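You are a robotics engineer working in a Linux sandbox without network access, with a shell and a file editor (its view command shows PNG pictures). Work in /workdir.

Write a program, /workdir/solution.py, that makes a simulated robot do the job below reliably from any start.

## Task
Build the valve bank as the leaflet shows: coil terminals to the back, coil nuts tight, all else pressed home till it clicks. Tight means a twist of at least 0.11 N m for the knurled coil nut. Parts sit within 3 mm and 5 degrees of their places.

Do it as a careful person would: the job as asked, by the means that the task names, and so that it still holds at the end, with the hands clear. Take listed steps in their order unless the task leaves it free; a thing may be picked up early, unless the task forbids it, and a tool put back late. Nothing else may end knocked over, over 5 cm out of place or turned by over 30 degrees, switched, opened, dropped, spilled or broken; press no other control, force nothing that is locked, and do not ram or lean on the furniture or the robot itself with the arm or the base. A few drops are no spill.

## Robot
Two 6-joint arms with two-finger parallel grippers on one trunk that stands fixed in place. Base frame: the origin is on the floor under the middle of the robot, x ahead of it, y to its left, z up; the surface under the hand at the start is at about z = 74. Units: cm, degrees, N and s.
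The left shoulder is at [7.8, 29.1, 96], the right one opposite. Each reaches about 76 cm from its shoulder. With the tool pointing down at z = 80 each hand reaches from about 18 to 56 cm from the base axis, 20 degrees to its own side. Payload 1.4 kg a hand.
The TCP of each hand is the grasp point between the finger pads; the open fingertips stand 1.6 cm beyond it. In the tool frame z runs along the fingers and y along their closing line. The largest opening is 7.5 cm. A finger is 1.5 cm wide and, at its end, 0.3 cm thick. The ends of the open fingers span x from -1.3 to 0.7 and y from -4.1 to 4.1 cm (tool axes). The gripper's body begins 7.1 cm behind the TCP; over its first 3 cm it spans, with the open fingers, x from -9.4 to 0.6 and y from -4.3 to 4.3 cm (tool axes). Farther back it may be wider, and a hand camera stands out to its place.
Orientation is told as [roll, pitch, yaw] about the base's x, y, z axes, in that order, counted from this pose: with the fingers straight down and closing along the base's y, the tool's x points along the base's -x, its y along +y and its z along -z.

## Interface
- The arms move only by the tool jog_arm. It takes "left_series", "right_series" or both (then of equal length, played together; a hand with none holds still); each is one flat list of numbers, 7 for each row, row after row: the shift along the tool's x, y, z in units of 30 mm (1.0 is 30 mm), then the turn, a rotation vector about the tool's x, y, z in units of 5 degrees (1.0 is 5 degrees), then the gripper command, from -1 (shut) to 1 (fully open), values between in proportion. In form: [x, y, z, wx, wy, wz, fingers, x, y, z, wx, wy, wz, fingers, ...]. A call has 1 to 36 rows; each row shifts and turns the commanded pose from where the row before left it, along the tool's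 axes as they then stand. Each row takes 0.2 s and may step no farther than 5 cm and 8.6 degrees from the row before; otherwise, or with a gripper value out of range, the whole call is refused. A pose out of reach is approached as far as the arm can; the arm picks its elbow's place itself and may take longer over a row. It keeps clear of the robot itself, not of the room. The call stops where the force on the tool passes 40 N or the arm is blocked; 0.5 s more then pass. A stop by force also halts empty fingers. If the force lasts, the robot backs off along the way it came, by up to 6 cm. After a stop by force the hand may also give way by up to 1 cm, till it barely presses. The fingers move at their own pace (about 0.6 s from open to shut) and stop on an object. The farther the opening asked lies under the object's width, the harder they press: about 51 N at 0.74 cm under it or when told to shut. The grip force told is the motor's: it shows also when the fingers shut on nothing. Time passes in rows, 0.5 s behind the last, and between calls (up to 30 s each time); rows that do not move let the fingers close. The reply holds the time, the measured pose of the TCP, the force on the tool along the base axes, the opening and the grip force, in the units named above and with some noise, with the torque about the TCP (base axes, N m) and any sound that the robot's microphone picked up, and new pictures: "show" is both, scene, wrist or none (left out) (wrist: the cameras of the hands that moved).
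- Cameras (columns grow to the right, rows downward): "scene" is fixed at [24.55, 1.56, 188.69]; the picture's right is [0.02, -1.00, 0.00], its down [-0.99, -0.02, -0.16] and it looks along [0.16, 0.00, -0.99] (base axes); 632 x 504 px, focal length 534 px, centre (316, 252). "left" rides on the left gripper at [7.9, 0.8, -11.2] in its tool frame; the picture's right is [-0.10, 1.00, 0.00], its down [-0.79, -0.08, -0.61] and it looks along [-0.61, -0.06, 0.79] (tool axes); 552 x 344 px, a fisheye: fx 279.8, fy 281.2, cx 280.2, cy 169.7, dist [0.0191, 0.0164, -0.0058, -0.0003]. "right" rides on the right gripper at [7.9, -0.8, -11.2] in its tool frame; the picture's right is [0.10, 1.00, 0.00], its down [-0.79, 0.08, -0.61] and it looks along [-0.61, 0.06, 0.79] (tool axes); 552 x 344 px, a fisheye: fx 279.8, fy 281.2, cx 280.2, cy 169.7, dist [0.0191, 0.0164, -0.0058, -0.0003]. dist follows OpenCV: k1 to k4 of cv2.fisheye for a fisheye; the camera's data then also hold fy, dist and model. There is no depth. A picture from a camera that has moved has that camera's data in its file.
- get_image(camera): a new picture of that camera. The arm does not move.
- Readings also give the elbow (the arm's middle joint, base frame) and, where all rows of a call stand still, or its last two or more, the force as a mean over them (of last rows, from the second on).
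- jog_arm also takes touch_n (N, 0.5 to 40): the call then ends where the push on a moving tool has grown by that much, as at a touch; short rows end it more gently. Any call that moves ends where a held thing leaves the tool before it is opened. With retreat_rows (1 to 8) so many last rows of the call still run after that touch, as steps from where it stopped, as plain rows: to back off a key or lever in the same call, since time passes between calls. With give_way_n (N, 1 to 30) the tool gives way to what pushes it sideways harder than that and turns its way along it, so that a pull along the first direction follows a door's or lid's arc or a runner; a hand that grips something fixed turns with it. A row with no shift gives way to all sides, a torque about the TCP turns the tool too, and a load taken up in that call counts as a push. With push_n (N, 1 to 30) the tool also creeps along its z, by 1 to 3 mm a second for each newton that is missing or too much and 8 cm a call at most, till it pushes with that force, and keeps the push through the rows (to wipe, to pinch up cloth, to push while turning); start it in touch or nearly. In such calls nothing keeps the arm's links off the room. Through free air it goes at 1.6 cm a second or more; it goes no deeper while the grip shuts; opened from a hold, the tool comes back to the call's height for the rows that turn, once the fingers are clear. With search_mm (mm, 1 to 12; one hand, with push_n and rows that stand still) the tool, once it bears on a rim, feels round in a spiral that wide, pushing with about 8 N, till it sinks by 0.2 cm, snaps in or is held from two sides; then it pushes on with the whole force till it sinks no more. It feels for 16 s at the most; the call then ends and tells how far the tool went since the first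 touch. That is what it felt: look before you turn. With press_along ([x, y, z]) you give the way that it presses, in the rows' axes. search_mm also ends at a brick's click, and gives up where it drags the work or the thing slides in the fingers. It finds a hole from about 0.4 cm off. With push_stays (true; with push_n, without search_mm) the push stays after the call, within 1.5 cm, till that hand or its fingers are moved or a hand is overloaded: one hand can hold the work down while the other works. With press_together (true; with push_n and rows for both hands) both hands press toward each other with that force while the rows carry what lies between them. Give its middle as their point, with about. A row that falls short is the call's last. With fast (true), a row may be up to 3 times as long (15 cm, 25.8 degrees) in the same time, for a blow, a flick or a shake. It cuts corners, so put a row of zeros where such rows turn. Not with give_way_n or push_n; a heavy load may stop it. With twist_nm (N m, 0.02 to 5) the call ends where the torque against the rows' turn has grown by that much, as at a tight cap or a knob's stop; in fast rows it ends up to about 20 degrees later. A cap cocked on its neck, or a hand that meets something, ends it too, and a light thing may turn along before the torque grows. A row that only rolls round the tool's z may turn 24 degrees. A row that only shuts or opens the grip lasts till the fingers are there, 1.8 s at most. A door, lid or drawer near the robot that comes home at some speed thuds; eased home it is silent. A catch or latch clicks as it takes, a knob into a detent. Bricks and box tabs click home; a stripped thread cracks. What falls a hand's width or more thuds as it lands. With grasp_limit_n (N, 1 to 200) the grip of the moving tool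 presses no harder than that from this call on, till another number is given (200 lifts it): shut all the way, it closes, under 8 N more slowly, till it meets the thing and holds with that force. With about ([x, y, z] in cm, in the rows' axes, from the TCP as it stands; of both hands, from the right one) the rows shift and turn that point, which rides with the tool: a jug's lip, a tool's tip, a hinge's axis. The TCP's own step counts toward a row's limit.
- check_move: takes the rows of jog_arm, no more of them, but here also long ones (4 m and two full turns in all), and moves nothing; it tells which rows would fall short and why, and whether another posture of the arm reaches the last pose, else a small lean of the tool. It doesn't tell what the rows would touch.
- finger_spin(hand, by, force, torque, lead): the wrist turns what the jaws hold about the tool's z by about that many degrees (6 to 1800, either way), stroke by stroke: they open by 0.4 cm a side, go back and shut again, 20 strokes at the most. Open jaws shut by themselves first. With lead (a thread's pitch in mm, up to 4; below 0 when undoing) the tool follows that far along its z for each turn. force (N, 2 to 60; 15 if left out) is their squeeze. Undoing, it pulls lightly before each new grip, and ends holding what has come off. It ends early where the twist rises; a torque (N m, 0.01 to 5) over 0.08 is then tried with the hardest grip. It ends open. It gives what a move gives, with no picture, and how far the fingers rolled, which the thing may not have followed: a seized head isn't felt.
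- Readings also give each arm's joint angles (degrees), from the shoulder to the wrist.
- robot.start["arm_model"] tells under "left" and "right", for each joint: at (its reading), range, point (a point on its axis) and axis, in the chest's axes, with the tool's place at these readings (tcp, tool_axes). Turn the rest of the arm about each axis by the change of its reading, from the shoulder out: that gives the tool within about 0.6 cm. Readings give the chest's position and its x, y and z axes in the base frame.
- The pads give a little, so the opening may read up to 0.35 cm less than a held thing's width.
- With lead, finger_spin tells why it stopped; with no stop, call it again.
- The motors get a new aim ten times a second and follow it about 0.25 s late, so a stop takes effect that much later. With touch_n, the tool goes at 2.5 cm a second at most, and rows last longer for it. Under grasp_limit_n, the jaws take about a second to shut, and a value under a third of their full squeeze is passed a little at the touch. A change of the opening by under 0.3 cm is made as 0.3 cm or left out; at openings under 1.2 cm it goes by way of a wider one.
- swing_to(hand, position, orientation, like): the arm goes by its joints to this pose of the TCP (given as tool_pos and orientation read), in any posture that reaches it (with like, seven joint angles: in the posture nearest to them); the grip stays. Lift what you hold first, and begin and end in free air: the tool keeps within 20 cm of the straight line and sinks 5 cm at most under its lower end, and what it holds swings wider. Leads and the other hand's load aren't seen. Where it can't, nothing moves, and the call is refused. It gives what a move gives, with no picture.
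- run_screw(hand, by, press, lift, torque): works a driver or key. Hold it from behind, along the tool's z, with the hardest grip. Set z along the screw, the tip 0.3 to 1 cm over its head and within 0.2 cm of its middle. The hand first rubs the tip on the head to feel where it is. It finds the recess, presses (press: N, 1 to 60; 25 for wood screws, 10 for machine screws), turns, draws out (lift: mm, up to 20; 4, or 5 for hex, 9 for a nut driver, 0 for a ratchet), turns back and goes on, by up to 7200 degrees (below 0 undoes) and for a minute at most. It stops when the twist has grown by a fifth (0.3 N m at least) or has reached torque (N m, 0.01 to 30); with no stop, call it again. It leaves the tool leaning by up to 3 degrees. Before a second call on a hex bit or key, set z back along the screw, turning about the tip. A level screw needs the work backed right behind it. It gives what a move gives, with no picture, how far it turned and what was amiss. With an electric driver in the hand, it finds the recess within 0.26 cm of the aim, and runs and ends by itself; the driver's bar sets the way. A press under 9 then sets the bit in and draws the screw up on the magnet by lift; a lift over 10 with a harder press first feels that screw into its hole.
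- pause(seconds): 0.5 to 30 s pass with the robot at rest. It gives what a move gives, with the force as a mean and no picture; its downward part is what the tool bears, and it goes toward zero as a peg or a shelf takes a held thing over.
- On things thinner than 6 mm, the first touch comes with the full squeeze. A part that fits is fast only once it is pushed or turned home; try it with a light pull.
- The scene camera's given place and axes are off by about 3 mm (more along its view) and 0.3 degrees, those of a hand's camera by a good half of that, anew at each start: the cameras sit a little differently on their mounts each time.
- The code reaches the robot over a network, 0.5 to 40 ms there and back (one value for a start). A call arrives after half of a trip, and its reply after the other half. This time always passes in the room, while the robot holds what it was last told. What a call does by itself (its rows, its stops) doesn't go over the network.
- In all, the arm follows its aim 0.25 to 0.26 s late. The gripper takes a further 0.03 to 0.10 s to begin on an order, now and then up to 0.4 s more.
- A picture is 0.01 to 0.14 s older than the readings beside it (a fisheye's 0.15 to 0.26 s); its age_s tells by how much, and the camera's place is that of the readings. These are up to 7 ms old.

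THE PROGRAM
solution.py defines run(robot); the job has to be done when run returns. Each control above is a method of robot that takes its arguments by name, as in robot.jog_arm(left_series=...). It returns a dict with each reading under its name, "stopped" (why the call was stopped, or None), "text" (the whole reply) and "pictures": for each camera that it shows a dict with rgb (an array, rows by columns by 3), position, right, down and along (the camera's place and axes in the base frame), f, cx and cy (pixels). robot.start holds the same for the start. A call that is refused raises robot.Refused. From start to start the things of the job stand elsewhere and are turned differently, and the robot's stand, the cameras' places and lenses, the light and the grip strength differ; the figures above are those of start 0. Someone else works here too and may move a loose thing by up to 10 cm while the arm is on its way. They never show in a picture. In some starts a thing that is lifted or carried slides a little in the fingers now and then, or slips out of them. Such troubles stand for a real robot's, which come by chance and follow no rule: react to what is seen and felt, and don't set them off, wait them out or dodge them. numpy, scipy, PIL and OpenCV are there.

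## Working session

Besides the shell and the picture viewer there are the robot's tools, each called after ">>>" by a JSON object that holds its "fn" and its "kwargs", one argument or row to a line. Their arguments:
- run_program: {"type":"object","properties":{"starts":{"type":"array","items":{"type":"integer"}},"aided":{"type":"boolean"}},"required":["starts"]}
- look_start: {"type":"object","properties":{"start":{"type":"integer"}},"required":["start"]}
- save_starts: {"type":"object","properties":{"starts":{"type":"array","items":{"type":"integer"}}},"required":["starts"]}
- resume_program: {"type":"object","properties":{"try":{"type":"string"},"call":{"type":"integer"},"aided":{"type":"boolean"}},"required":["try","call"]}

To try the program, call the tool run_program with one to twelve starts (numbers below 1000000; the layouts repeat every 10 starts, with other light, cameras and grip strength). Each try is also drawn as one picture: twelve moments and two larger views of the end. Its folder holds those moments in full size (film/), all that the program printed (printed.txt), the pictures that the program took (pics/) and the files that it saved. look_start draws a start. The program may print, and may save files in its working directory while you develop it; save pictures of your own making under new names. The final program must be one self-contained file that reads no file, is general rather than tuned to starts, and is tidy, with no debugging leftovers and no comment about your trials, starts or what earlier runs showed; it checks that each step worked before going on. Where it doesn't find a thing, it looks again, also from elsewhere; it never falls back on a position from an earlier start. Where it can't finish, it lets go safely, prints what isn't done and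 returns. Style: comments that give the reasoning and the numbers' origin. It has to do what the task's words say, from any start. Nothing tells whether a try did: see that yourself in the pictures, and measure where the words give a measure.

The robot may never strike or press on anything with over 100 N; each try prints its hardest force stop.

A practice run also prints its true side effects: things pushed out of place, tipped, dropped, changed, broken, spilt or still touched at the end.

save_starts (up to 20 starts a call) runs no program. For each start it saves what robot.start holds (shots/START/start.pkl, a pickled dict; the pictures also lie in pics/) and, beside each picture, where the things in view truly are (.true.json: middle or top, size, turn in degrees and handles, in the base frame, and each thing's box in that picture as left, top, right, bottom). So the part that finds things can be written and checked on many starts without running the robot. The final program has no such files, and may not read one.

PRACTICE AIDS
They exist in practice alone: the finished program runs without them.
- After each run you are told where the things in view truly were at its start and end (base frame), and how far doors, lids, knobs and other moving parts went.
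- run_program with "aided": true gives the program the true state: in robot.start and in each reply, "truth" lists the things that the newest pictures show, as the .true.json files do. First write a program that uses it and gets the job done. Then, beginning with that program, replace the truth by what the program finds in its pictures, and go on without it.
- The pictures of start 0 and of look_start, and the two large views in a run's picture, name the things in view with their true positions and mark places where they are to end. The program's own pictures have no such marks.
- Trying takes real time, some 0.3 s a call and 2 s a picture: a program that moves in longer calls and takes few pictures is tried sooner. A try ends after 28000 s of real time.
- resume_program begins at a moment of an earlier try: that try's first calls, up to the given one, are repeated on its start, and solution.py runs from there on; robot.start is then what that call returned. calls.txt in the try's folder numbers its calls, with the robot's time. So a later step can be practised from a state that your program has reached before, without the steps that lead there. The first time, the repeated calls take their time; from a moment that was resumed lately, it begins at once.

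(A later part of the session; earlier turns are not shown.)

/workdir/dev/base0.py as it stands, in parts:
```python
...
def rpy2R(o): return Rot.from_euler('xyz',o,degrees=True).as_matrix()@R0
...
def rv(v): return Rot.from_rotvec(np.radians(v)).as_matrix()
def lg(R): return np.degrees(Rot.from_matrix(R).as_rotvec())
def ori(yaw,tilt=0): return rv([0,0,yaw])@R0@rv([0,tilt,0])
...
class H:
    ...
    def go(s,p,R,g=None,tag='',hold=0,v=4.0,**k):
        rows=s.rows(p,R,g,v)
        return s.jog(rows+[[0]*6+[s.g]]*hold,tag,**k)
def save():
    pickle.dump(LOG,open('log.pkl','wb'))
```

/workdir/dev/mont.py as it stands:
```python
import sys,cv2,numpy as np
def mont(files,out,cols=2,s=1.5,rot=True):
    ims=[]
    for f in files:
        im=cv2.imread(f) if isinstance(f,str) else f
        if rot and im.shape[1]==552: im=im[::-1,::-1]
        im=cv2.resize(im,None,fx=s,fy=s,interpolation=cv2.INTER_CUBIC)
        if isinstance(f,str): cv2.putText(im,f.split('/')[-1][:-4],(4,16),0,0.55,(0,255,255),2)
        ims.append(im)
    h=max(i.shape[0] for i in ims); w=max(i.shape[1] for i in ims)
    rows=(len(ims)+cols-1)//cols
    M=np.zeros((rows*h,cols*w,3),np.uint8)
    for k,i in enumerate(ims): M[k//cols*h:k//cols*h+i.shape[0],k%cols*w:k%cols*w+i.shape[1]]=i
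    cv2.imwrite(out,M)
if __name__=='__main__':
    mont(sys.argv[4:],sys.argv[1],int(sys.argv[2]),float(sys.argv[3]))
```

View /workdir/v/m.png

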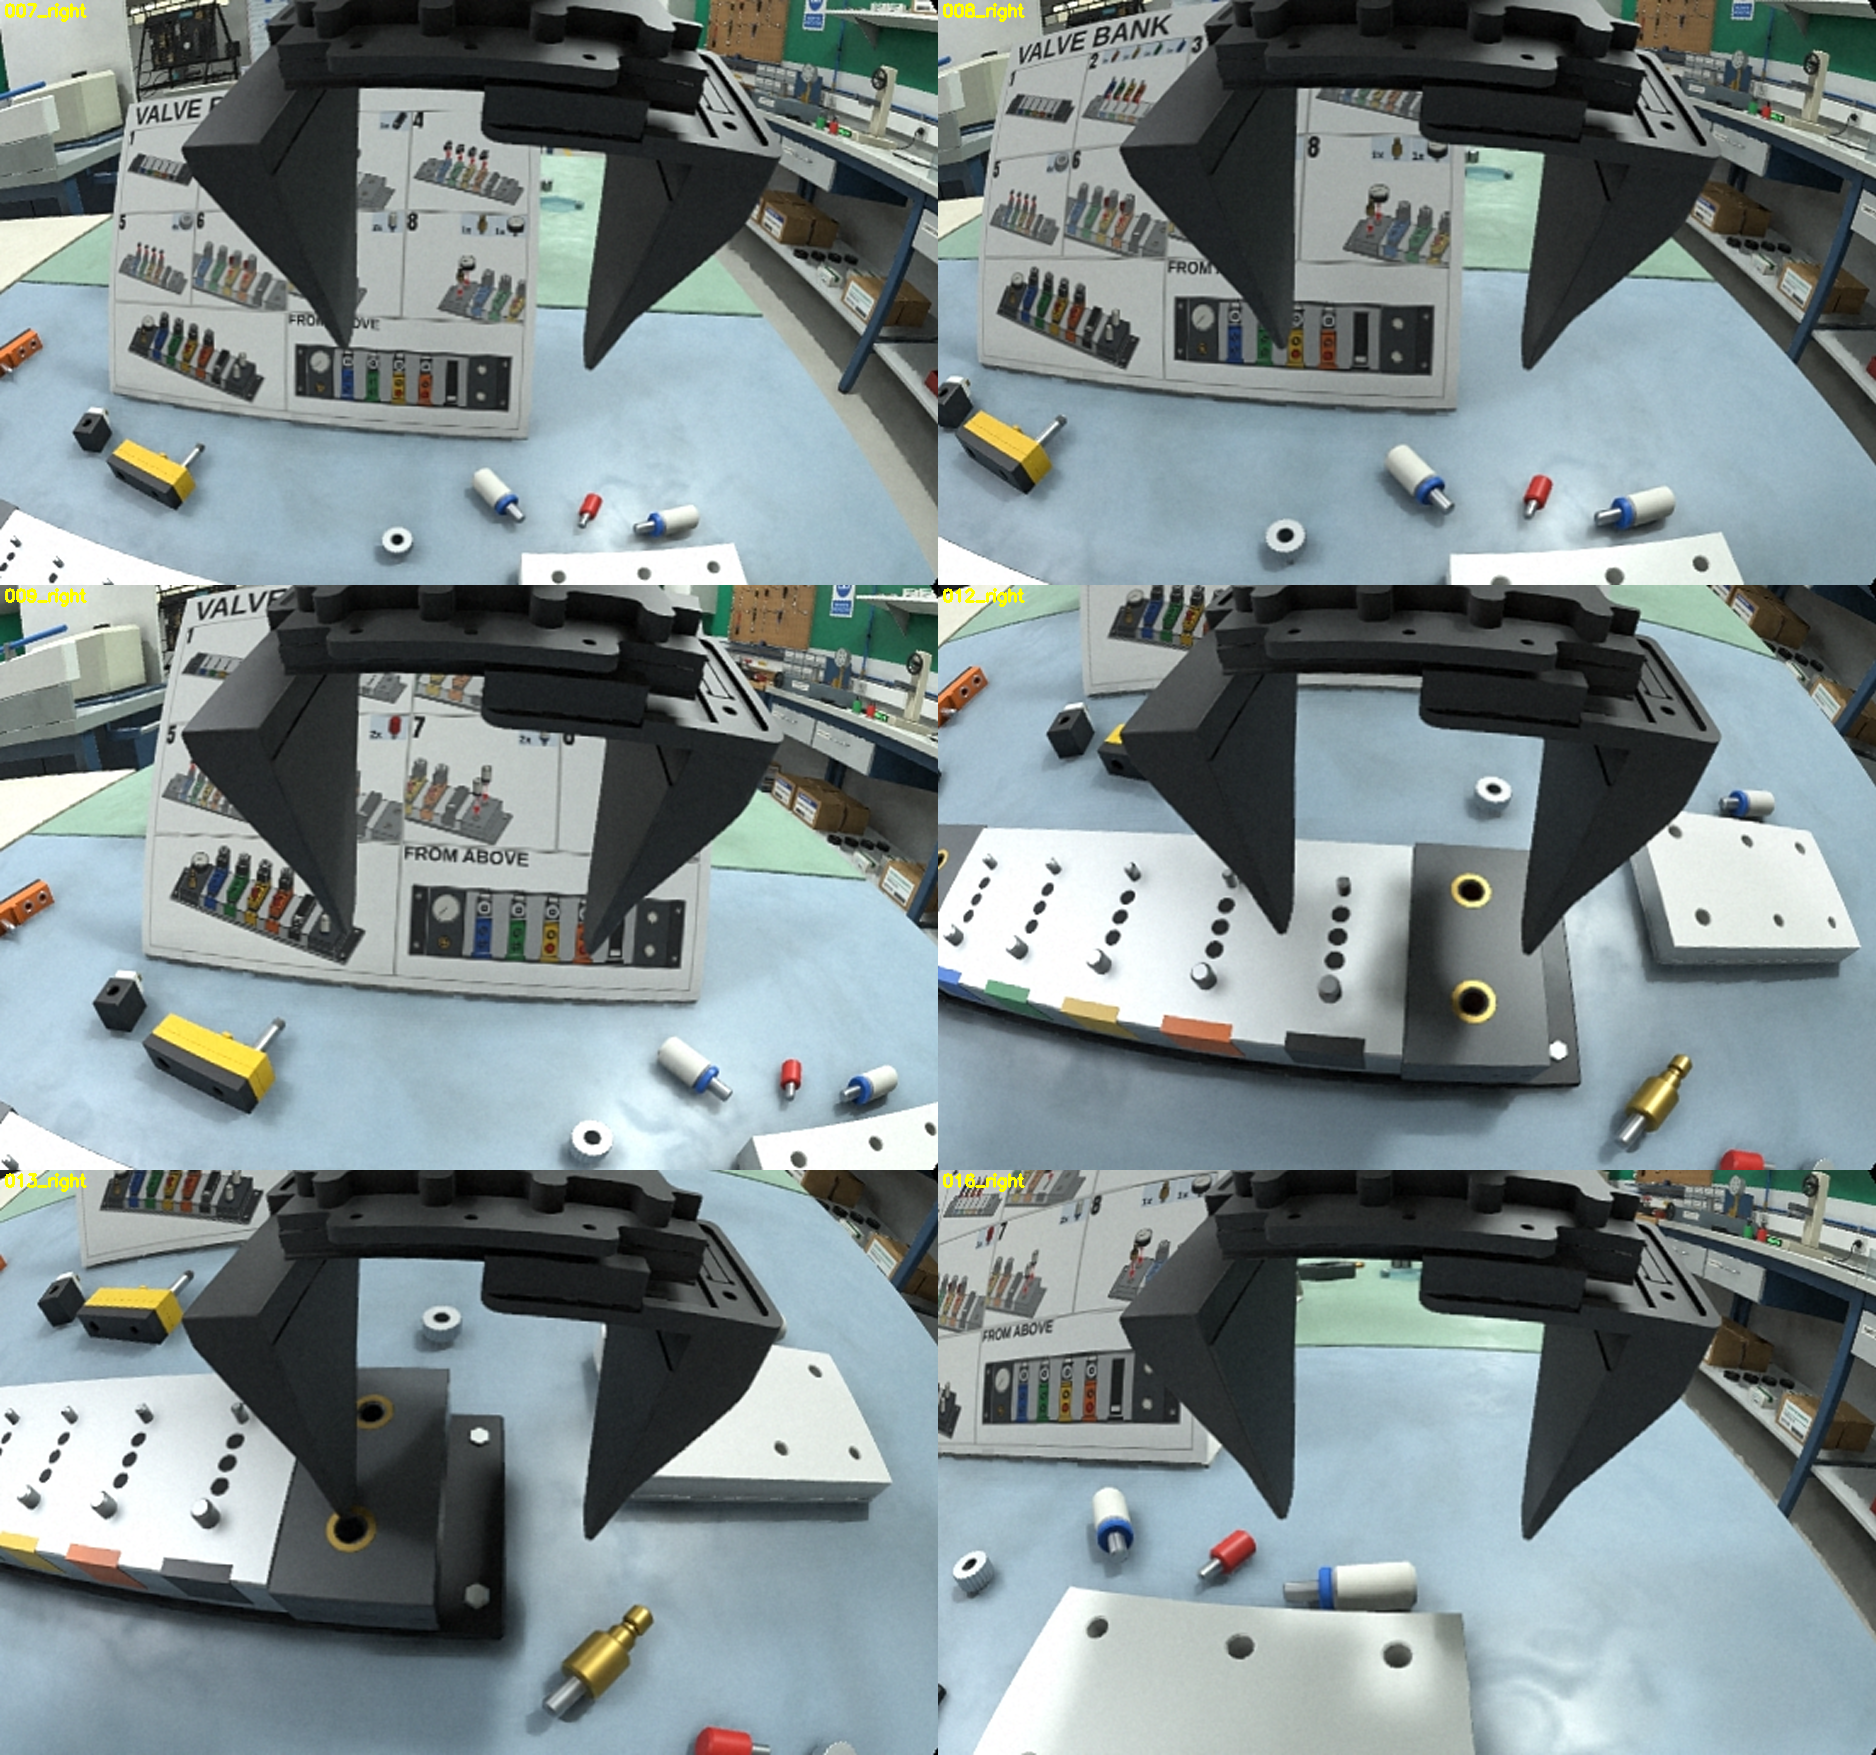

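```bash
cd /workdir/dev; cat > kin.py <<'EOF'
import numpy as np
from scipy.spatial.transform import Rotation as Rot
J=[0,1,3,4,5,6]
def rot(axis,deg):
    a=np.radians(deg); x,y,z=axis
    K=np.array([[0,-z,y],[z,0,-x],[-y,x,0]])
    return np.eye(3)+np.sin(a)*K+(1-np.cos(a))*K@K
def logR(R):
    return np.degrees(Rot.from_matrix(R).as_rotvec())
class Kin:
    def __init__(s,start,side):
        m=start['arm_model'][side]; c=np.array(start['chest position'])
        s.q0=np.array(m['at'])[J]; s.lim=np.array(m['range'])[J]
        s.pt=np.array(m['point'])[J]+c; ax=np.array(m['axis'])[J]; s.ax=ax/np.linalg.norm(ax,axis=1)[:,None]
        s.p0=np.array(m['tcp'])+c; s.R0=Rot.from_matrix(np.array(m['tool_axes']).T).as_matrix()
    def chain(s,q):
        R=np.eye(3);t=np.zeros(3);P=[];A=[]
        for i in range(6):
            P.append(R@s.pt[i]+t);A.append(R@s.ax[i])
            Q=rot(s.ax[i],q[i]-s.q0[i]); t=t+R@(s.pt[i]-Q@s.pt[i]); R=R@Q
        return R@s.p0+t,R@s.R0,np.array(P),np.array(A)
    def fk(s,q): return s.chain(q)[:2]
    def jac(s,q):
        p,R,P,A=s.chain(q)
        return p,R,np.vstack([np.cross(A,p-P).T*np.pi/180,A.T])
    def ik(s,p,R,q,it=30):
        q=np.array(q,float)
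        for _ in range(it):
            pc,Rc,Jm=s.jac(q); e=np.r_[p-pc,logR(R@Rc.T)]
            if np.abs(e).max()<1e-4: return q
            d=np.linalg.solve(Jm.T@Jm+1e-6*np.eye(6),Jm.T@e)
            q+=d*min(1,20/np.abs(d).max())
        return None
EOF
python3 -c "
import pickle,numpy as np
from base0 import *
from kin import *
np.set_printoptions(precision=2,suppress=True,linewidth=200)
S=pickle.load(open('../shots/0/start.pkl','rb'))
L=pickle.load(open('../runs/002_start0/log.pkl','rb'))
K={s:Kin(S,s) for s in ('left','right')}
for e in L:
    s=e['side'];r=e['reply'];q=np.array(r[s+'_joint angles'])[J]
    p,R=K[s].fk(q); pm=np.array(r[s+'_tool_pos']);Rm=rpy2R(r[s+'_orientation'])
    print(e['tag'],p-pm,logR(R@Rm.T),K[s].ik(pm,Rm,q)-q)
for s in K:
    p,R,P,A=K[s].chain([0,0,90,0,90,0]); print(p,R,P,A,sep='\n')
"
```

```text
park [ 0.02 -0.02 -0.01] [ 0.02 -0.05 -0.01] [-0.04  0.04 -0.05  0.06  0.01 -0.03]
zero [ 0.02  0.   -0.02] [-0.03 -0.09 -0.  ] [-0.01  0.04 -0.08  0.13  0.01 -0.02]
zero [ 0.02  0.   -0.02] [-0.03 -0.09 -0.  ] [-0.01  0.04 -0.08  0.13  0.01 -0.02]
zero [ 0.02  0.   -0.02] [-0.03 -0.09 -0.  ] [-0.01  0.04 -0.08  0.13  0.01 -0.02]
a [-0.    0.03 -0.02] [ 0.04  0.   -0.01] [-0.02  0.01 -0.07  0.06  0.04 -0.03]
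leaf1 [ 0.04 -0.05  0.01] [-0.03 -0.07 -0.13] [ 0.04 -0.02  0.03  0.04 -0.07 -0.06]
leaf2 [-0.02  0.   -0.04] [-0.01  0.04 -0.03] [-0.01 -0.01 -0.06  0.02 -0.02 -0.03]
leaf3 [ 0.   -0.05 -0.04] [-0.02 -0.04  0.03] [ 0.04  0.33 -0.74  0.46 -0.    0.08]
man1 [-0.03  0.   -0.04] [-0.05 -0.03 -0.01] [-0.04  0.19 -0.46  0.28 -0.06 -0.04]
man2 [-0.01  0.05 -0.02] [-0.    0.04 -0.01] [-0.06 -0.09  0.12 -0.06  0.01 -0.07]
man3 [ 0.03  0.04 -0.03] [ 0.03 -0.1  -0.02] [-0.04 -0.01 -0.03  0.14  0.01 -0.06]
man4 [-0.   -0.01  0.  ] [ 0.03 -0.01 -0.01] [ 0.02  0.06 -0.11  0.06  0.03  0.02]
rack [ 0.01  0.01 -0.02] [-0.04 -0.07 -0.  ] [-0.03  0.02 -0.1   0.16 -0.02 -0.02]
sil [ 0.02 -0.02 -0.02] [ 0.01 -0.1  -0.09] [ 0.02  0.06 -0.17  0.22  0.   -0.08]
up [-0.    0.03 -0.04] [0.01 0.01 0.06] [-0.03 -0.02 -0.05  0.06  0.02  0.03]
nip [ 0.02  0.   -0.02] [-0.01 -0.05 -0.07] [-0.01 -0.04 -0.02  0.11 -0.02 -0.08]
shut [-0.02 -0.   -0.04] [-0.04  0.04 -0.03] [-0.01 -0.05 -0.04  0.06 -0.05 -0.03]
park [-0.03  0.03 -0.05] [ 0.08  0.04 -0.07] [ 0.02 -0.07 -0.05  0.04  0.02 -0.05]
green [ 0.01  0.03 -0.04] [ 0.   -0.01  0.1 ] [ 0.07 -0.05 -0.03  0.09 -0.   -0.03]
up [-0.01  0.03 -0.04] [-0.01 -0.01  0.1 ] [ 0.06 -0.01 -0.09  0.11  0.01 -0.04]
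blue [ 0.01  0.02 -0.01] [-0.    0.01  0.1 ] [ 0.03 -0.05  0.08 -0.03  0.   -0.07]
blue2 [ 0.01 -0.02 -0.02] [-0.03 -0.01  0.07] [-0.   -0.04  0.02  0.03  0.03 -0.07]
yellow [-0.02 -0.01 -0.03] [-0.   -0.03 -0.08] [-0.02  1.71 -3.56  1.87 -0.    0.06]
plate [ 0.   -0.    0.01] [ 0.08  0.   -0.06] [-0.03  0.18 -0.35  0.19 -0.07  0.04]
[ 56.53  30.01 123.98]
[[ 0.  0.  1.]
 [ 0.  1. -0.]
 [-1.  0.  0.]]
[[  6.    30.01  91.89]
 [  8.    30.01  95.98]
 [  8.    30.01 122.38]
 [ 32.5   30.   128.38]
 [ 39.9   30.01 132.33]
 [ 43.43  30.01 128.38]]
[[ 0.  0. -1.]
 [ 0.  1.  0.]
 [ 0.  1.  0.]
 [ 0.  1.  0.]
 [-0.  0.  1.]
 [-1.  0. -0.]]
[ 56.53 -29.99 123.97]
[[-0.  0.  1.]
 [ 0.  1. -0.]
 [-1.  0. -0.]]
[[  6.   -29.99  91.89]
 [  8.   -29.98  95.98]
 [  8.01 -29.99 122.38]
 [ 32.5  -29.98 128.38]
 [ 39.91 -29.99 132.33]
 [ 43.43 -29.99 128.38]]
[[ 0.  0.  1.]
 [ 0.  1.  0.]
 [ 0.  1.  0.]
 [ 0.  1. -0.]
 [-0. -0. -1.]
 [ 1. -0. -0.]]
```

```bash
cd /workdir/dev; cat > e2.py <<'EOF'
def run(robot):
    rng=np.random.default_rng(1)
    hs={s:H(robot,s) for s in ('left','right')}
    K={s:Kin(robot.start,s) for s in hs}
    def ok(h,p,R):
        k=K[h.side]; q=np.array(h.last[h.side+'_joint angles'])[J]
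        d=lg(h.R.T@R)
        for t in np.linspace(0,1,8):
            q=k.ik(h.p+t*(p-h.p),h.R@rv(d*t),q)
            if q is None or (q<k.lim[:,0]+2).any() or (q>k.lim[:,1]-2).any() or q[2]<28: return False
        return True
    hs['left'].go([25,45,94],ori(0),tag='park')
    for side,sg in (('right',-1),('left',1)):
        h=hs[side]
        h.go([32,sg*30,92],ori(0),tag='mid',hold=2)
        n=0
        while n<30:
            tgt=np.array([51,-3+sg*rng.uniform(-10,14),77])
            R=rv([rng.uniform(-20,20),rng.uniform(-35,15),0])@ori(rng.uniform(-70,70))
            look=R@np.array([-0.45,0,0.89]); p=tgt-look*rng.uniform(7,14)+rng.normal(size=3)*[2,2,0]
            if p[2]<85 or not ok(h,p,R): continue
            h.go(p,R,tag='rand',hold=2,show='wrist'); n+=1
        h.go([40,sg*15,88],ori(0),tag='mid',hold=2)
        h.go([48,sg*2,84],ori(0),tag='c',hold=2,show='wrist')
        for ax in range(3):
            for d in [0.2]*12+[-0.2]*20+[0.2]*8:
                e=np.zeros(3);e[ax]=d
                h.go(h.p+e,h.R,tag='step%d'%ax,show='wrist' if side=='right' and ax==1 else 'none')
        h.go([35,sg*25,90],ori(0),tag='mid',hold=2)
        h.go([25,sg*45,94],ori(0),tag='park',show='scene')
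    save()
EOF
cat base0.py kin.py e2.py > ../solution.py
```

```text
(no output)
```

>>> {"fn": "run_program", "kwargs": {
  "starts": [0]
}}

```text
start 0: the program ran to its end; ended at 355 s after 311 calls; force stops 0; side effects: none; picture: runs/003_start0/film.png
truly, at the start (base frame, cm): plug-on coil middle [54.5, 43.7, 75.3], turned -101.0 degrees; plug-on coil middle [45.0, 22.2, 75.3], turned -78.0 degrees; plug-on coil middle [60.7, 27.3, 75.3], turned -62.0 degrees; plug-on coil middle [64.7, 11.2, 75.3], turned -83.0 degrees; blue bank valve middle [48.6, 28.3, 77.0], turned -121.0 degrees; green bank valve middle [33.7, 29.9, 75.1], turned -97.0 degrees; yellow bank valve middle [63.0, 2.0, 75.1], turned 174.0 degrees; orange bank valve middle [72.4, 33.0, 75.1], turned 80.0 degrees; knurled coil nut middle [37.4, -34.8, 74.6], turned -1.0 degrees; knurled coil nut middle [27.3, -31.9, 74.6], turned -37.0 degrees; knurled coil nut middle [59.4, -18.8, 74.6], turned 147.0 degrees; knurled coil nut middle [42.9, -46.8, 74.6], turned -130.0 degrees; blanking plate middle [43.7, 40.4, 74.9], turned 51.0 degrees; port stopper middle [39.0, -30.4, 74.6], turned -105.0 degrees; port stopper middle [62.7, -32.1, 74.6], turned 152.0 degrees; push-in gauge middle [33.8, -27.3, 76.1], turned 105.0 degrees
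truly, at the end (base frame, cm): plug-on coil middle [54.5, 43.7, 75.3], turned -101.0 degrees; plug-on coil middle [45.0, 22.2, 75.3], turned -78.0 degrees; plug-on coil middle [60.7, 27.3, 75.3], turned -62.0 degrees; plug-on coil middle [64.7, 11.2, 75.3], turned -83.0 degrees; blue bank valve middle [48.6, 28.3, 77.0], turned -121.0 degrees; green bank valve middle [33.7, 29.9, 75.1], turned -97.0 degrees; yellow bank valve middle [63.0, 2.0, 75.1], turned 174.0 degrees; orange bank valve middle [72.4, 33.0, 75.1], turned 80.0 degrees; knurled coil nut middle [37.4, -34.8, 74.6], turned -1.0 degrees; knurled coil nut middle [27.3, -31.9, 74.6], turned -37.0 degrees; knurled coil nut middle [59.4, -18.8, 74.6], turned 147.0 degrees; knurled coil nut middle [42.9, -46.8, 74.6], turned -130.0 degrees; blanking plate middle [43.7, 40.4, 74.9], turned 51.0 degrees; port stopper middle [39.0, -30.4, 74.6], turned -105.0 degrees; port stopper middle [62.7, -32.1, 74.6], turned 152.0 degrees; push-in gauge middle [33.8, -27.3, 76.1], turned 105.0 degrees
  2.09 -1.01] [0.8 0.1 0.6] F [7.9, -4.6, -0.8] w 7.49 0.2 q [31.1, 62.7, 0.0, 45.0, 72.9, 90.7, 31.7] None
step2 left t 341.5 cmd [48.   2.  83.2] err [-3.05  2.04 -0.84] [ 0.7 -0.1  0.6] F [6.2, -4.5, -0.5] w 7.49 0.1 q [31.1, 62.7, 0.0, 45.0, 72.6, 90.7, 31.7] None
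step2 left t 342.3 cmd [48.  2. 83.] err [-3.12  2.07 -0.97] [0.8 0.  0.7] F [6.8, -4.0, -0.9] w 7.49 0.1 q [31.1, 62.7, 0.0, 45.8, 72.0, 90.7, 31.7] None
step2 left t 343.0 cmd [48.   2.  82.8] err [-3.07  2.04 -0.79] [ 0.7 -0.1  0.7] F [5.9, -4.3, -0.2] w 7.49 0.1 q [31.1, 62.7, 0.0, 45.8, 71.8, 90.6, 31.7] None
step2 left t 343.8 cmd [48.   2.  82.6] err [-2.97  2.01 -0.61] [ 0.6 -0.3  0.7] F [6.7, -3.9, 0.5] w 7.49 0.0 q [31.1, 62.7, 0.0, 45.8, 71.5, 90.6, 31.7] None
step2 left t 344.5 cmd [48.   2.  82.4] err [-2.97  1.99 -0.6 ] [ 0.5 -0.3  0.7] F [6.4, -3.4, -0.2] w 7.49 0.0 q [31.1, 62.7, 0.0, 46.2, 71.1, 90.6, 31.7] None
step2 left t 345.2 cmd [48.   2.  82.6] err [-3.03  2.06 -0.87] [ 0.6 -0.3  0.7] F [7.0, -4.6, 0.2] w 7.49 0.0 q [31.1, 62.7, 0.0, 46.4, 71.0, 90.6, 31.7] None
step2 left t 346.0 cmd [48.   2.  82.8] err [-3.07  2.09 -1.05] [ 0.6 -0.2  0.7] F [3.2, -1.7, -1.2] w 7.49 0.1 q [31.1, 62.6, 0.0, 46.4, 71.1, 90.6, 31.7] None
step2 left t 346.7 cmd [48.  2. 83.] err [-3.08  2.11 -1.23] [ 0.7 -0.1  0.7] F [1.2, -0.6, -0.7] w 7.49 0.0 q [31.0, 62.6, 0.0, 46.5, 71.2, 90.6, 31.7] None
step2 left t 347.4 cmd [48.   2.  83.2] err [-3.11  2.12 -1.41] [ 0.7 -0.1  0.7] F [-1.1, 0.2, -1.5] w 7.49 0.1 q [31.0, 62.6, 0.0, 46.5, 71.3, 90.6, 31.7] None
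step2 left t 348.2 cmd [48.   2.  83.4] err [-2.91  2.03 -1.14] [ 0.5 -0.5  0.7] F [-2.5, 1.0, -1.7] w 7.49 0.0 q [31.0, 62.5, 0.0, 45.5, 71.8, 90.6, 31.7] None
step2 left t 348.9 cmd [48.   2.  83.6] err [-2.93  2.03 -1.3 ] [ 0.5 -0.4  0.7] F [1.7, -2.0, -1.5] w 7.49 0.1 q [31.0, 62.5, 0.0, 45.4, 72.0, 90.6, 31.7] None
step2 left t 349.7 cmd [48.   2.  83.8] err [-2.99  2.03 -1.49] [ 0.6 -0.3  0.7] F [-0.2, -0.9, -1.5] w 7.49 0.1 q [31.0, 62.5, 0.0, 45.4, 72.1, 90.6, 31.7] None
step2 left t 350.4 cmd [48.  2. 84.] err [-3.13  2.14 -1.64] [0.8 0.  0.7] F [-1.0, -0.1, -2.0] w 7.49 0.0 q [31.0, 62.5, 0.0, 45.4, 72.5, 90.6, 31.7] None
mid left t 352.8 cmd [35. 25. 90.] err [-2.75  1.93 -0.31] [ 0.1 -1.1  1. ] F [3.7, -0.9, 0.8] w 7.49 0.1 q [5.7, 9.8, 0.0, 113.0, 56.1, 90.2, 6.7] None
park left t 354.5 cmd [25. 45. 94.] err [-3.34  1.67 -1.14] [ 0.  -0.8  2.5] F [-1.5, -0.4, -2.4] w 7.49 0.0 q [-40.4, -1.4, 0.0, 117.6, 63.2, 89.5, -37.8] None
```

```bash
cd /workdir/dev; python3 -c "
import pickle,numpy as np
from base0 import *
from kin import *
np.set_printoptions(precision=2,suppress=True,linewidth=200)
S=pickle.load(open('../shots/0/start.pkl','rb'))
L=pickle.load(open('../runs/003_start0/log.pkl','rb'))
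K={s:Kin(S,s) for s in ('left','right')}
std=('time','left_','right_','chest','left j','right j')
prev={}
for i,e in enumerate(L[:75]):
    s=e['side'];r=e['reply'];q=np.array(r[s+'_joint angles'])[J]
    pm=np.array(r[s+'_tool_pos']);Rm=rpy2R(r[s+'_orientation'])
    qc=K[s].ik(*e['cmd'],q)
    t=[l for l in r['text'].split('\n') if not l.startswith(std)]
    print(i,e['tag'],s[0],pm-e['cmd'][0],q-qc,np.sign(q-prev.get(s,q)).astype(int),t or ''); prev[s]=q
" | cut -c1-250
```

```text
0 park l [-0.82 -0.51  0.01] [ 0.04 -0.85  1.1   0.85  0.5   2.04] [0 0 0 0 0 0] 
1 mid r [-0.03  0.    0.88] [ 0.22 -1.62 -0.33  0.76  0.2  -0.57] [0 0 0 0 0 0] 
2 rand r [ 0.21 -0.52  0.52] [-0.33 -1.67  1.51 -1.14  0.98 -0.98] [ 1  1 -1  1 -1  1] 
3 rand r [-0.73  0.21 -0.97] [ 0.27  1.29  0.12  0.64 -0.71 -0.8 ] [-1 -1  1 -1  1  1] 
4 rand r [-0.09 -0.05  0.62] [-0.34 -1.54  1.32 -0.51 -0.56  0.92] [ 0  1 -1  1  1 -1] 
5 rand r [-0.15 -0.59 -1.2 ] [-0.25  1.8  -0.21  0.48  0.97  1.06] [ 1 -1  1 -1 -1 -1] 
6 rand r [ 0.07 -0.1   0.9 ] [-0.31 -1.48  1.03 -0.66 -0.47 -0.93] [ 1  1 -1  1  1  1] 
7 rand r [ 0.06 -0.26  0.58] [ 0.05 -1.64  1.27 -0.92  1.28  1.15] [-1 -1  1  1 -1 -1] 
8 rand r [-0.17  0.04  0.48] [-0.04 -1.43  1.65 -1.04 -0.77 -0.82] [ 1  1 -1 -1  1  1] 
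9 rand r [-0.31 -0.09 -0.67] [ 0.36  0.17  1.25 -0.9   1.17  1.14] [-1 -1  1 -1 -1 -1] 
10 rand r [-0.04 -0.12  0.73] [-0.23 -1.84  1.98 -1.26 -0.66 -0.86] [ 1  1 -1  1  1  1] 
11 rand r [-0.06 -0.14 -1.  ] [-0.61  2.09 -1.29  1.03 -1.19 -1.01] [ 1 -1  1 -1  1  1] 
12 rand r [ 0.41 -0.51  0.59] [-0.37 -1.57  1.58 -1.24  0.79 -1.21] [ 1  1 -1  1 -1  1] 
13 rand r [-0.23 -0.05 -1.22] [ 0.21  1.87 -0.48  0.49  0.82  0.97] [-1 -1  1 -1 -1 -1] 
14 rand r [-0.12  0.7  -1.04] [ 0.54  1.47 -0.06 -1.   -0.71  0.89] [-1 -1  1  1  1 -1] 
15 rand r [-0.26 -0.17 -1.09] [-0.39  1.6  -0.21  0.18 -0.87 -1.  ] [ 1 -1  1 -1  1  1] 
16 rand r [ 0.38  0.2  -0.55] [ 0.35  1.59 -0.75 -0.64  0.77  0.71] [-1 -1  1  1 -1 -1] 
17 rand r [-0.22 -0.09  0.12] [ 0.39 -0.8   0.56 -0.26  1.16 -1.19] [-1  1 -1  1 -1  1] 
18 rand r [0.07 0.04 0.58] [-0.34 -1.03  0.43 -0.43 -0.55  1.16] [-1  1 -1  1  1 -1] 
19 rand r [-0.29  0.13 -0.76] [ 0.53  1.55 -0.62  0.82  0.31 -0.96] [-1 -1  1 -1  0  1] 
20 rand r [-0.02  0.1   0.49] [ 0.01 -1.27  0.98 -0.83 -0.67 -0.99] [ 1  1 -1  1  1  1] 
21 rand r [-0.17 -0.56  0.35] [-0.09 -1.7   1.74 -0.7   1.17 -0.87] [ 1  1 -1  1 -1  1] 
22 rand r [-0.05 -0.06  0.64] [-0.22 -1.22  1.01 -0.68 -0.58 -1.02] [ 1  1 -1  1  1  1] 
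23 rand r [0.13 0.2  0.02] [-0.12  0.47 -0.82  0.3  -0.6   0.94] [ 1  1 -1  1  1 -1] 
24 rand r [-0.21  0.06 -0.7 ] [ 0.52  1.86 -1.06  1.1   1.1   1.3 ] [-1 -1  1 -1 -1 -1] 
25 rand r [-0.56  0.39  0.07] [ 0.56 -1.03  1.51 -0.82 -1.22 -0.87] [ 1  1 -1  1  1  1] 
26 rand r [-0.42 -0.37 -0.85] [ 0.11  1.24 -0.02  0.45  1.15  1.12] [-1 -1  1 -1 -1 -1] 
27 rand r [-0.13  0.13  0.6 ] [-0.09 -1.3   0.81 -0.35 -1.01 -1.  ] [ 1  1 -1  1  1  1] 
28 rand r [-0.01  0.12  1.12] [-0.22 -1.09 -0.64  0.85 -0.66  0.68] [ 1  1 -1 -1  1 -1] 
29 rand r [-0.19 -0.23 -1.19] [ 0.12  2.   -0.42  0.24  1.08  1.16] [-1 -1  1 -1 -1 -1] 
30 rand r [-0.15 -0.11  0.52] [-0.31 -1.65  1.93 -1.35 -1.15 -1.46] [ 1  1 -1  1  1  1] 
31 rand r [ 0.15 -0.37  0.35] [-0.2  -0.92  0.7  -0.45  1.02  0.79] [-1 -1  1 -1 -1 -1] 
32 mid r [ 0.53 -0.11 -0.72] [-0.72  1.88 -1.12 -0.16 -0.5   0.59] [ 1 -1  1  1  1 -1] Traceback (most recent call last):
  File "<string>", line 16, in <module>
    print(i,e['tag'],s[0],pm-e['cmd'][0],q-qc,np.sign(q-prev.get(s,q)).astype(int),t or ''); prev[s]=q
                                         ~^~~
TypeError: unsupported operand type(s) for -: 'float' and 'NoneType'
```

```bash
cd /workdir/dev; python3 -c "
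import pickle,numpy as np
from base0 import *
from kin import *
np.set_printoptions(precision=2,suppress=True,linewidth=200)
S=pickle.load(open('../shots/0/start.pkl','rb'))
L=pickle.load(open('../runs/003_start0/log.pkl','rb'))
K={s:Kin(S,s) for s in ('left','right')}
std=('time','left_','right_','chest','left j','right j')
prev={}
for i,e in enumerate(L):
    s=e['side'];r=e['reply'];q=np.array(r[s+'_joint angles'])[J]
    pm=np.array(r[s+'_tool_pos']);Rm=rpy2R(r[s+'_orientation'])
    t=[l for l in r['text'].split('\n') if not l.startswith(std)]
    if t or 33<=i<=75: print(i,e['tag'],s[0],e['cmd'][0],pm,q,t or '')
" | cut -c1-250
```

```text
33 c r [48. -2. 84.] [47.18 -3.4  85.1 ] [30.2 70.4 23.3 83.7 89.6 29.2] ['right hand out of reach, approached as far as the arm can: row 4 (row 4: joint 4 at its end (1 is at the shoulder); short by 1.9 cm and 0.0 degrees)']
34 step0 r [48.2 -2.  84. ] [48.09 -2.9  84.79] [30.2 72.4 19.8 83.1 89.6 29.4] 
35 step0 r [48.4 -2.  84. ] [48.4  -2.69 85.2 ] [30.2 72.6 18.3 83.3 89.6 29.4] ['right hand out of reach, approached as far as the arm can: row 1 (row 1: joint 4 at its end (1 is at the shoulder); short by 0.4 cm and 0.0 degrees)']
36 step0 r [48.6 -2.  84. ] [47.96 -3.02 84.42] [30.1 74.7 16.  85.4 89.6 29.4] 
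37 step0 r [48.8 -2.  84. ] [48.33 -2.82 84.98] [30.1 74.7 14.6 85.5 89.6 29.4] ['right hand out of reach, approached as far as the arm can: row 1 (row 1: joint 4 at its end (1 is at the shoulder); short by 0.4 cm and 0.0 degrees)']
38 step0 r [49. -2. 84.] [48.77 -2.6  85.64] [30.1 73.  16.4 83.7 89.6 29.4] 
39 step0 r [49.2 -2.  84. ] [48.45 -2.8  85.1 ] [30.1 72.5 18.9 83.  89.6 29.4] 
40 step0 r [49.4 -2.  84. ] [48.5  -2.87 85.09] [30.  72.8 18.2 83.3 89.6 29.4] 
41 step0 r [49.6 -2.  84. ] [48.51 -2.87 85.09] [29.9 72.8 18.2 83.3 89.6 29.4] ['right hand out of reach, approached as far as the arm can: row 1 (row 1: joint 4 at its end (1 is at the shoulder); short by 0.3 cm and 0.0 degrees)']
42 step0 r [49.8 -2.  84. ] [48.26 -3.04 84.71] [29.9 74.3 16.2 84.9 89.6 29.4] 
43 step0 r [50. -2. 84.] [48.48 -2.96 84.97] [29.9 74.7 14.6 85.3 89.6 29.4] 
44 step0 r [50.2 -2.  84. ] [47.88 -3.32 84.02] [29.9 76.6 13.2 87.2 89.6 29.4] 
45 step0 r [50.4 -2.  84. ] [47.49 -3.54 83.49] [29.9 77.3 13.2 87.9 89.6 29.4] 
46 step0 r [50.2 -2.  84. ] [47.85 -3.32 84.08] [29.9 75.4 15.4 86.1 89.6 29.4] 
47 step0 r [50. -2. 84.] [46.99 -3.78 83.28] [29.9 72.7 23.2 83.6 89.6 29.4] 
48 step0 r [49.8 -2.  84. ] [46.33 -4.13 82.77] [29.9 70.9 28.2 81.9 89.6 29.4] 
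49 step0 r [49.6 -2.  84. ] [46.23 -4.13 82.72] [30.  70.2 29.7 81.1 89.6 29.4] 
50 step0 r [49.4 -2.  84. ] [45.95 -4.23 82.74] [30.1 68.7 32.6 79.9 89.6 29.5] 
51 step0 r [49.2 -2.  84. ] [45.79 -4.32 82.63] [30.1 67.6 35.1 78.6 89.6 29.5] 
52 step0 r [49. -2. 84.] [45.68 -4.31 82.59] [30.2 66.9 36.5 77.7 89.6 29.5] 
53 step0 r [48.8 -2.  84. ] [45.51 -4.37 82.75] [30.2 65.8 38.3 76.9 89.6 29.5] 
54 step0 r [48.6 -2.  84. ] [45.35 -4.4  82.75] [30.2 64.9 40.  76.1 89.6 29.6] 
55 step0 r [48.4 -2.  84. ] [45.34 -4.38 82.72] [30.3 64.7 40.4 75.8 89.6 29.7] 
56 step0 r [48.2 -2.  84. ] [45.08 -4.53 82.77] [30.3 63.6 42.5 74.9 89.6 29.9] 
57 step0 r [48. -2. 84.] [45.01 -4.52 82.85] [30.3 62.9 43.7 74.3 89.6 29.9] 
58 step0 r [47.8 -2.  84. ] [44.71 -4.59 82.71] [30.4 62.1 45.6 73.3 89.6 30. ] 
59 step0 r [47.6 -2.  84. ] [44.45 -4.46 82.82] [30.7 61.2 47.  72.7 89.6 30.3] 
60 step0 r [47.4 -2.  84. ] [44.34 -4.45 82.71] [30.8 60.8 48.  72.1 89.6 30.4] 
61 step0 r [47.2 -2.  84. ] [44.22 -4.46 82.72] [30.9 60.3 48.9 71.6 89.6 30.5] 
62 step0 r [47. -2. 84.] [43.9  -4.51 82.73] [31.  59.3 50.7 70.8 89.6 30.6] 
63 step0 r [46.8 -2.  84. ] [43.81 -4.47 82.73] [31.1 59.  51.4 70.4 89.6 30.7] 
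64 step0 r [46.6 -2.  84. ] [43.51 -4.47 82.7 ] [31.2 58.3 52.8 69.8 89.6 30.9] 
65 step0 r [46.4 -2.  84. ] [43.35 -4.42 82.73] [31.4 57.7 53.8 69.3 89.6 31.1] 
66 step0 r [46.6 -2.  84. ] [43.32 -4.41 82.79] [31.4 57.6 53.9 69.3 89.6 31.1] 
67 step0 r [46.8 -2.  84. ] [43.55 -4.27 83.02] [31.4 57.6 53.3 69.3 89.6 31.1] 
68 step0 r [47. -2. 84.] [43.99 -4.06 83.51] [31.4 57.6 52.  69.6 89.6 31.1] 
69 step0 r [47.2 -2.  84. ] [44.13 -4.04 83.78] [31.3 57.6 51.4 70.  89.6 31. ] 
70 step0 r [47.4 -2.  84. ] [44.44 -3.93 84.19] [31.2 57.6 50.4 70.3 89.6 31. ] 
71 step0 r [47.6 -2.  84. ] [44.77 -3.79 84.83] [31.1 57.5 48.9 71.1 89.6 31. ] 
72 step0 r [47.8 -2.  84. ] [44.82 -3.79 84.87] [31.1 57.9 48.2 71.5 89.6 31. ] 
73 step0 r [48. -2. 84.] [44.99 -3.76 84.99] [31.1 58.2 47.2 72.  89.6 31. ] 
74 step1 r [48.  -1.8 84. ] [45.13 -3.58 84.91] [31.1 59.  45.9 72.5 89.6 31. ] 
75 step1 r [48.  -1.6 84. ] [45.11 -3.48 84.93] [31.3 59.5 45.1 73.1 89.6 31. ] 
188 c l [48.  2. 84.] [48.    3.23 84.97] [30.3 72.3 19.6 83.9 90.8 29.5] ['left hand out of reach, approached as far as the arm can: row 4 (row 4: joint 4 at its end (1 is at the shoulder); short by 2.1 cm and 0.0 degrees)']
191 step0 l [48.6  2.  84. ] [48.38  3.16 84.63] [30.1 75.3 14.3 85.9 90.8 29.8] ['left hand out of reach, approached as far as the arm can: row 1 (row 1: joint 4 at its end (1 is at the shoulder); short by 0.4 cm and 0.0 degrees)']
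195 step0 l [49.4  2.  84. ] [48.04  3.46 84.09] [30.  75.8 14.6 86.4 90.8 29.8] ['left hand out of reach, approached as far as the arm can: row 1 (row 1: joint 4 at its end (1 is at the shoulder); short by 0.3 cm and 0.0 degrees)']
```

```bash
cd /workdir/dev; cat > cam.py <<'EOF'
import numpy as np, cv2
class Cam:
    def __init__(s,pic):
        s.rgb=pic['rgb']; s.p=np.array(pic['position'],float)
        M=np.column_stack([pic['right'],pic['down'],pic['along']]); u,_,v=np.linalg.svd(M); s.R=u@v
        s.f=np.array([pic['f'],pic.get('fy',pic['f'])]); s.c=np.array([pic['cx'],pic['cy']],float)
        s.k=np.array(pic['dist']) if pic.get('model')=='fisheye' else None
    def pix(s,X):
        if s.k is None: return X[...,:2]/X[...,2:]*s.f+s.c-0.5
        r=np.hypot(X[...,0],X[...,1]); t=np.arctan2(r,X[...,2]); t2=t*t; k=s.k
        td=t*(1+t2*(k[0]+t2*(k[1]+t2*(k[2]+t2*k[3]))))
        return X[...,:2]*(td/np.maximum(r,1e-9))[...,None]*s.f+s.c-0.5
    def proj(s,P): return s.pix((np.asarray(P,float)-s.p)@s.R)
    def local_ray(s,uv):
        m=(np.asarray(uv,float)+0.5-s.c)/s.f
        if s.k is None: d=np.concatenate([m,np.ones_like(m[...,:1])],-1); return d/np.linalg.norm(d,axis=-1,keepdims=True)
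        td=np.linalg.norm(m,axis=-1); t=td.copy(); k=s.k
        for _ in range(8):
            t2=t*t; t=td/(1+t2*(k[0]+t2*(k[1]+t2*(k[2]+t2*k[3]))))
        return np.concatenate([m*(np.sin(t)/np.maximum(td,1e-9))[...,None],np.cos(t)[...,None]],-1)
    def ray(s,uv): return s.local_ray(uv)@s.R.T
    def onz(s,uv,z):
        d=s.ray(uv); return s.p+d*((z-s.p[2])/d[...,2:])
    def sample(s,P,img=None):
        uv=s.proj(P).astype(np.float32)
        return cv2.remap(s.rgb if img is None else img,uv[...,0],uv[...,1],cv2.INTER_LINEAR)
EOF
python3 -c "
import pickle,numpy as np,cv2
from cam import *
from mont import mont
np.set_printoptions(precision=2,suppress=True,linewidth=200)
L=pickle.load(open('../runs/003_start0/log.pkl','rb'))
c=Cam(L[-1]['reply']['pictures']['scene'])
for uv in [(667,537),(665,592),(1015,540),(1016,595),(730,563),(955,567),(842,565)]: print(c.onz((np.array(uv)+.5)/2.5-.5,77))
xs=np.arange(60,42,-.05); ys=np.arange(18,-24,-.05)
P=np.stack(np.broadcast_arrays(xs[:,None],ys[None,:],77.),-1)
ims=[c.sample(P)[...,::-1]]
for i in (2,3,4,5,6,160,161):
    c=Cam(L[i]['reply']['pictures'][L[i]['side']]); ims.append(c.sample(P)[...,::-1])
mont(ims,'../v/m.png',2,1)
"
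```

```text
[50.26 12.53 77.  ]
[45.47 12.54 77.  ]
[ 50.55 -17.25  77.  ]
[ 45.77 -17.3   77.  ]
[48.09  7.08 77.  ]
[ 48.1  -12.12  77.  ]
[48.09 -2.48 77.  ]
```

View /workdir/v/m.png

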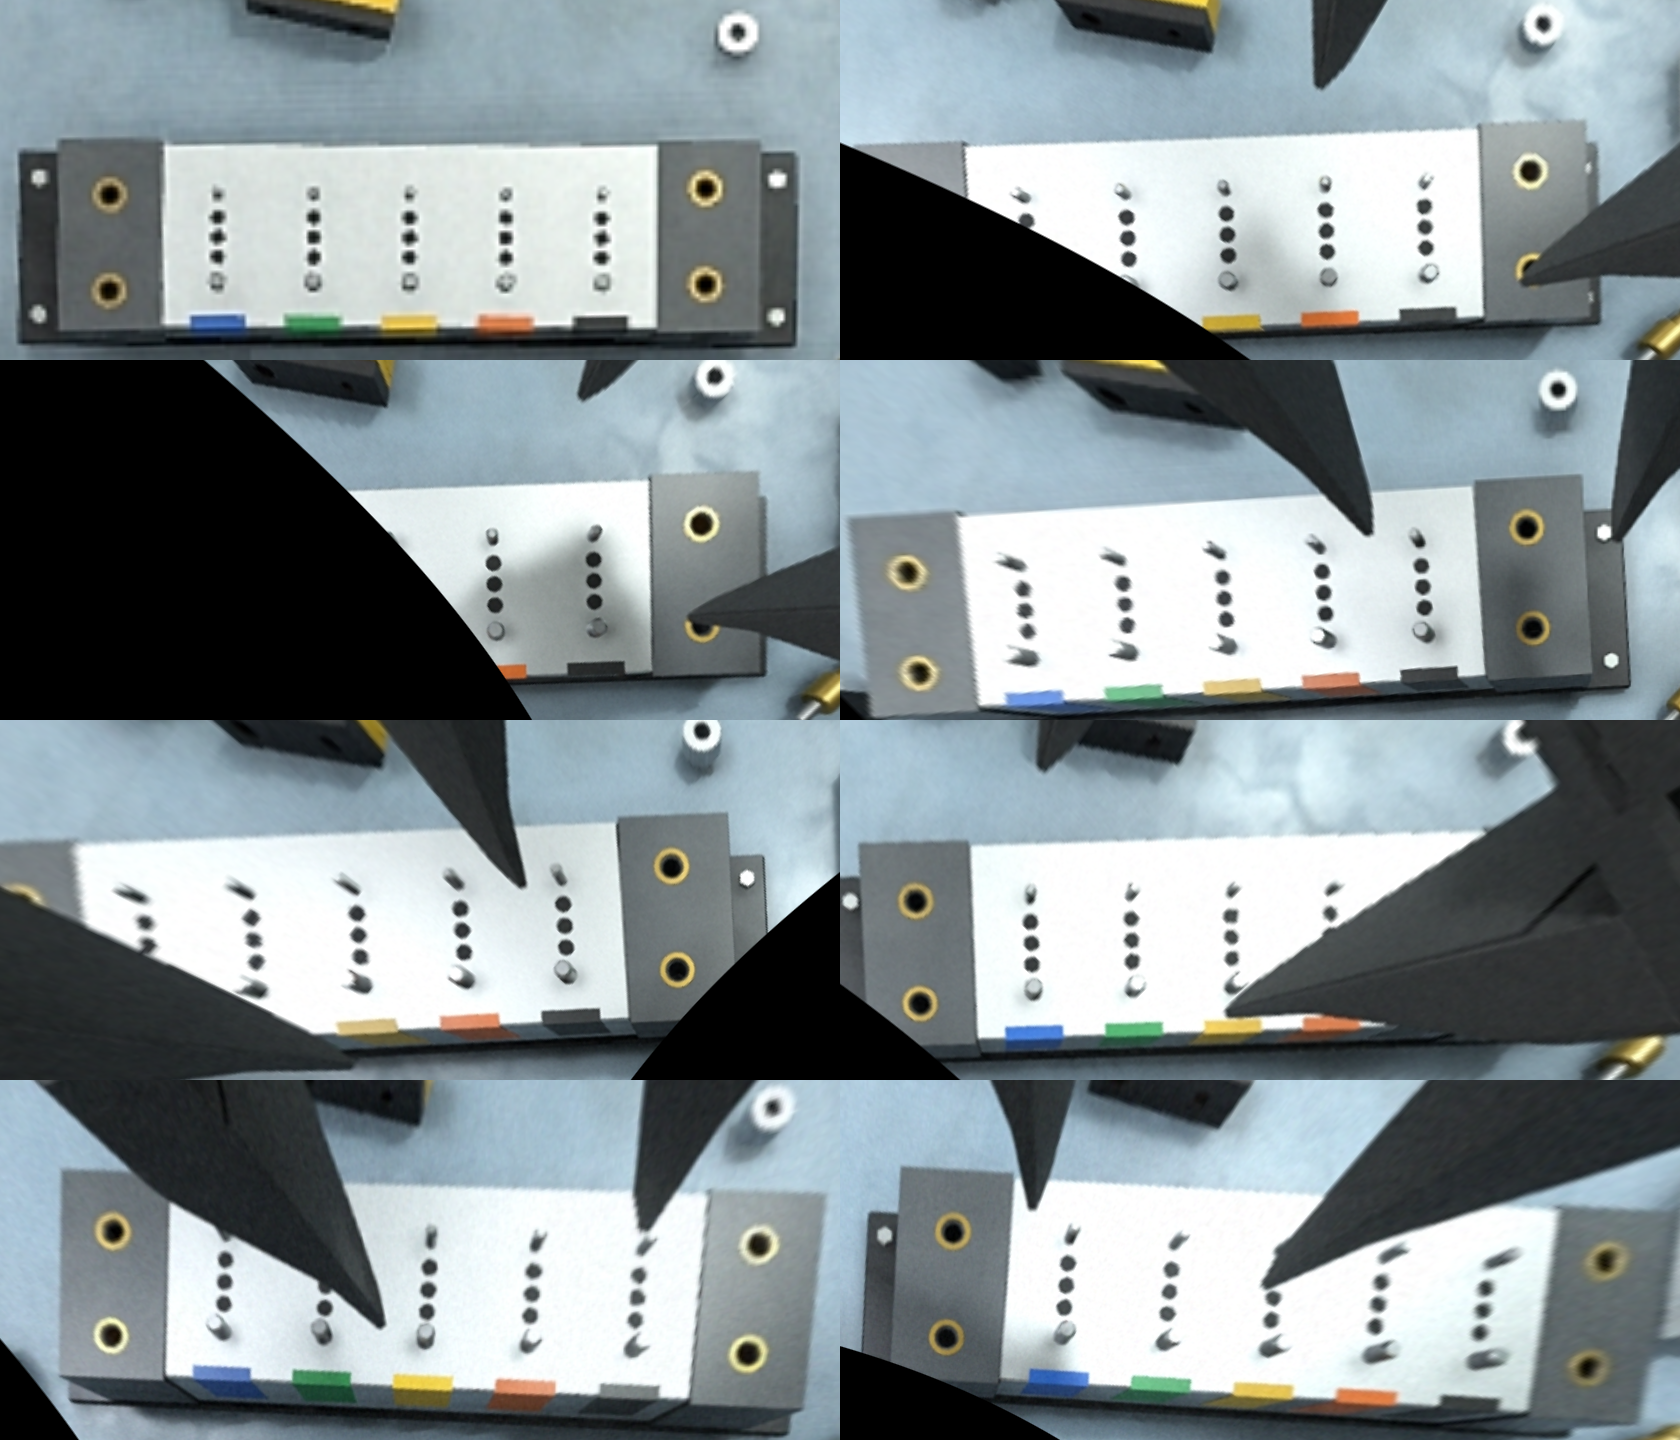

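```bash
cd /workdir; P=runs/002_start0/pics; python3 dev/mont.py v/m.png 2 1.7 $P/023_left.png $P/025_left.png $P/026_left.png $P/028_left.png $P/029_left.png $P/020_right.png
```

```text
(no output)
```

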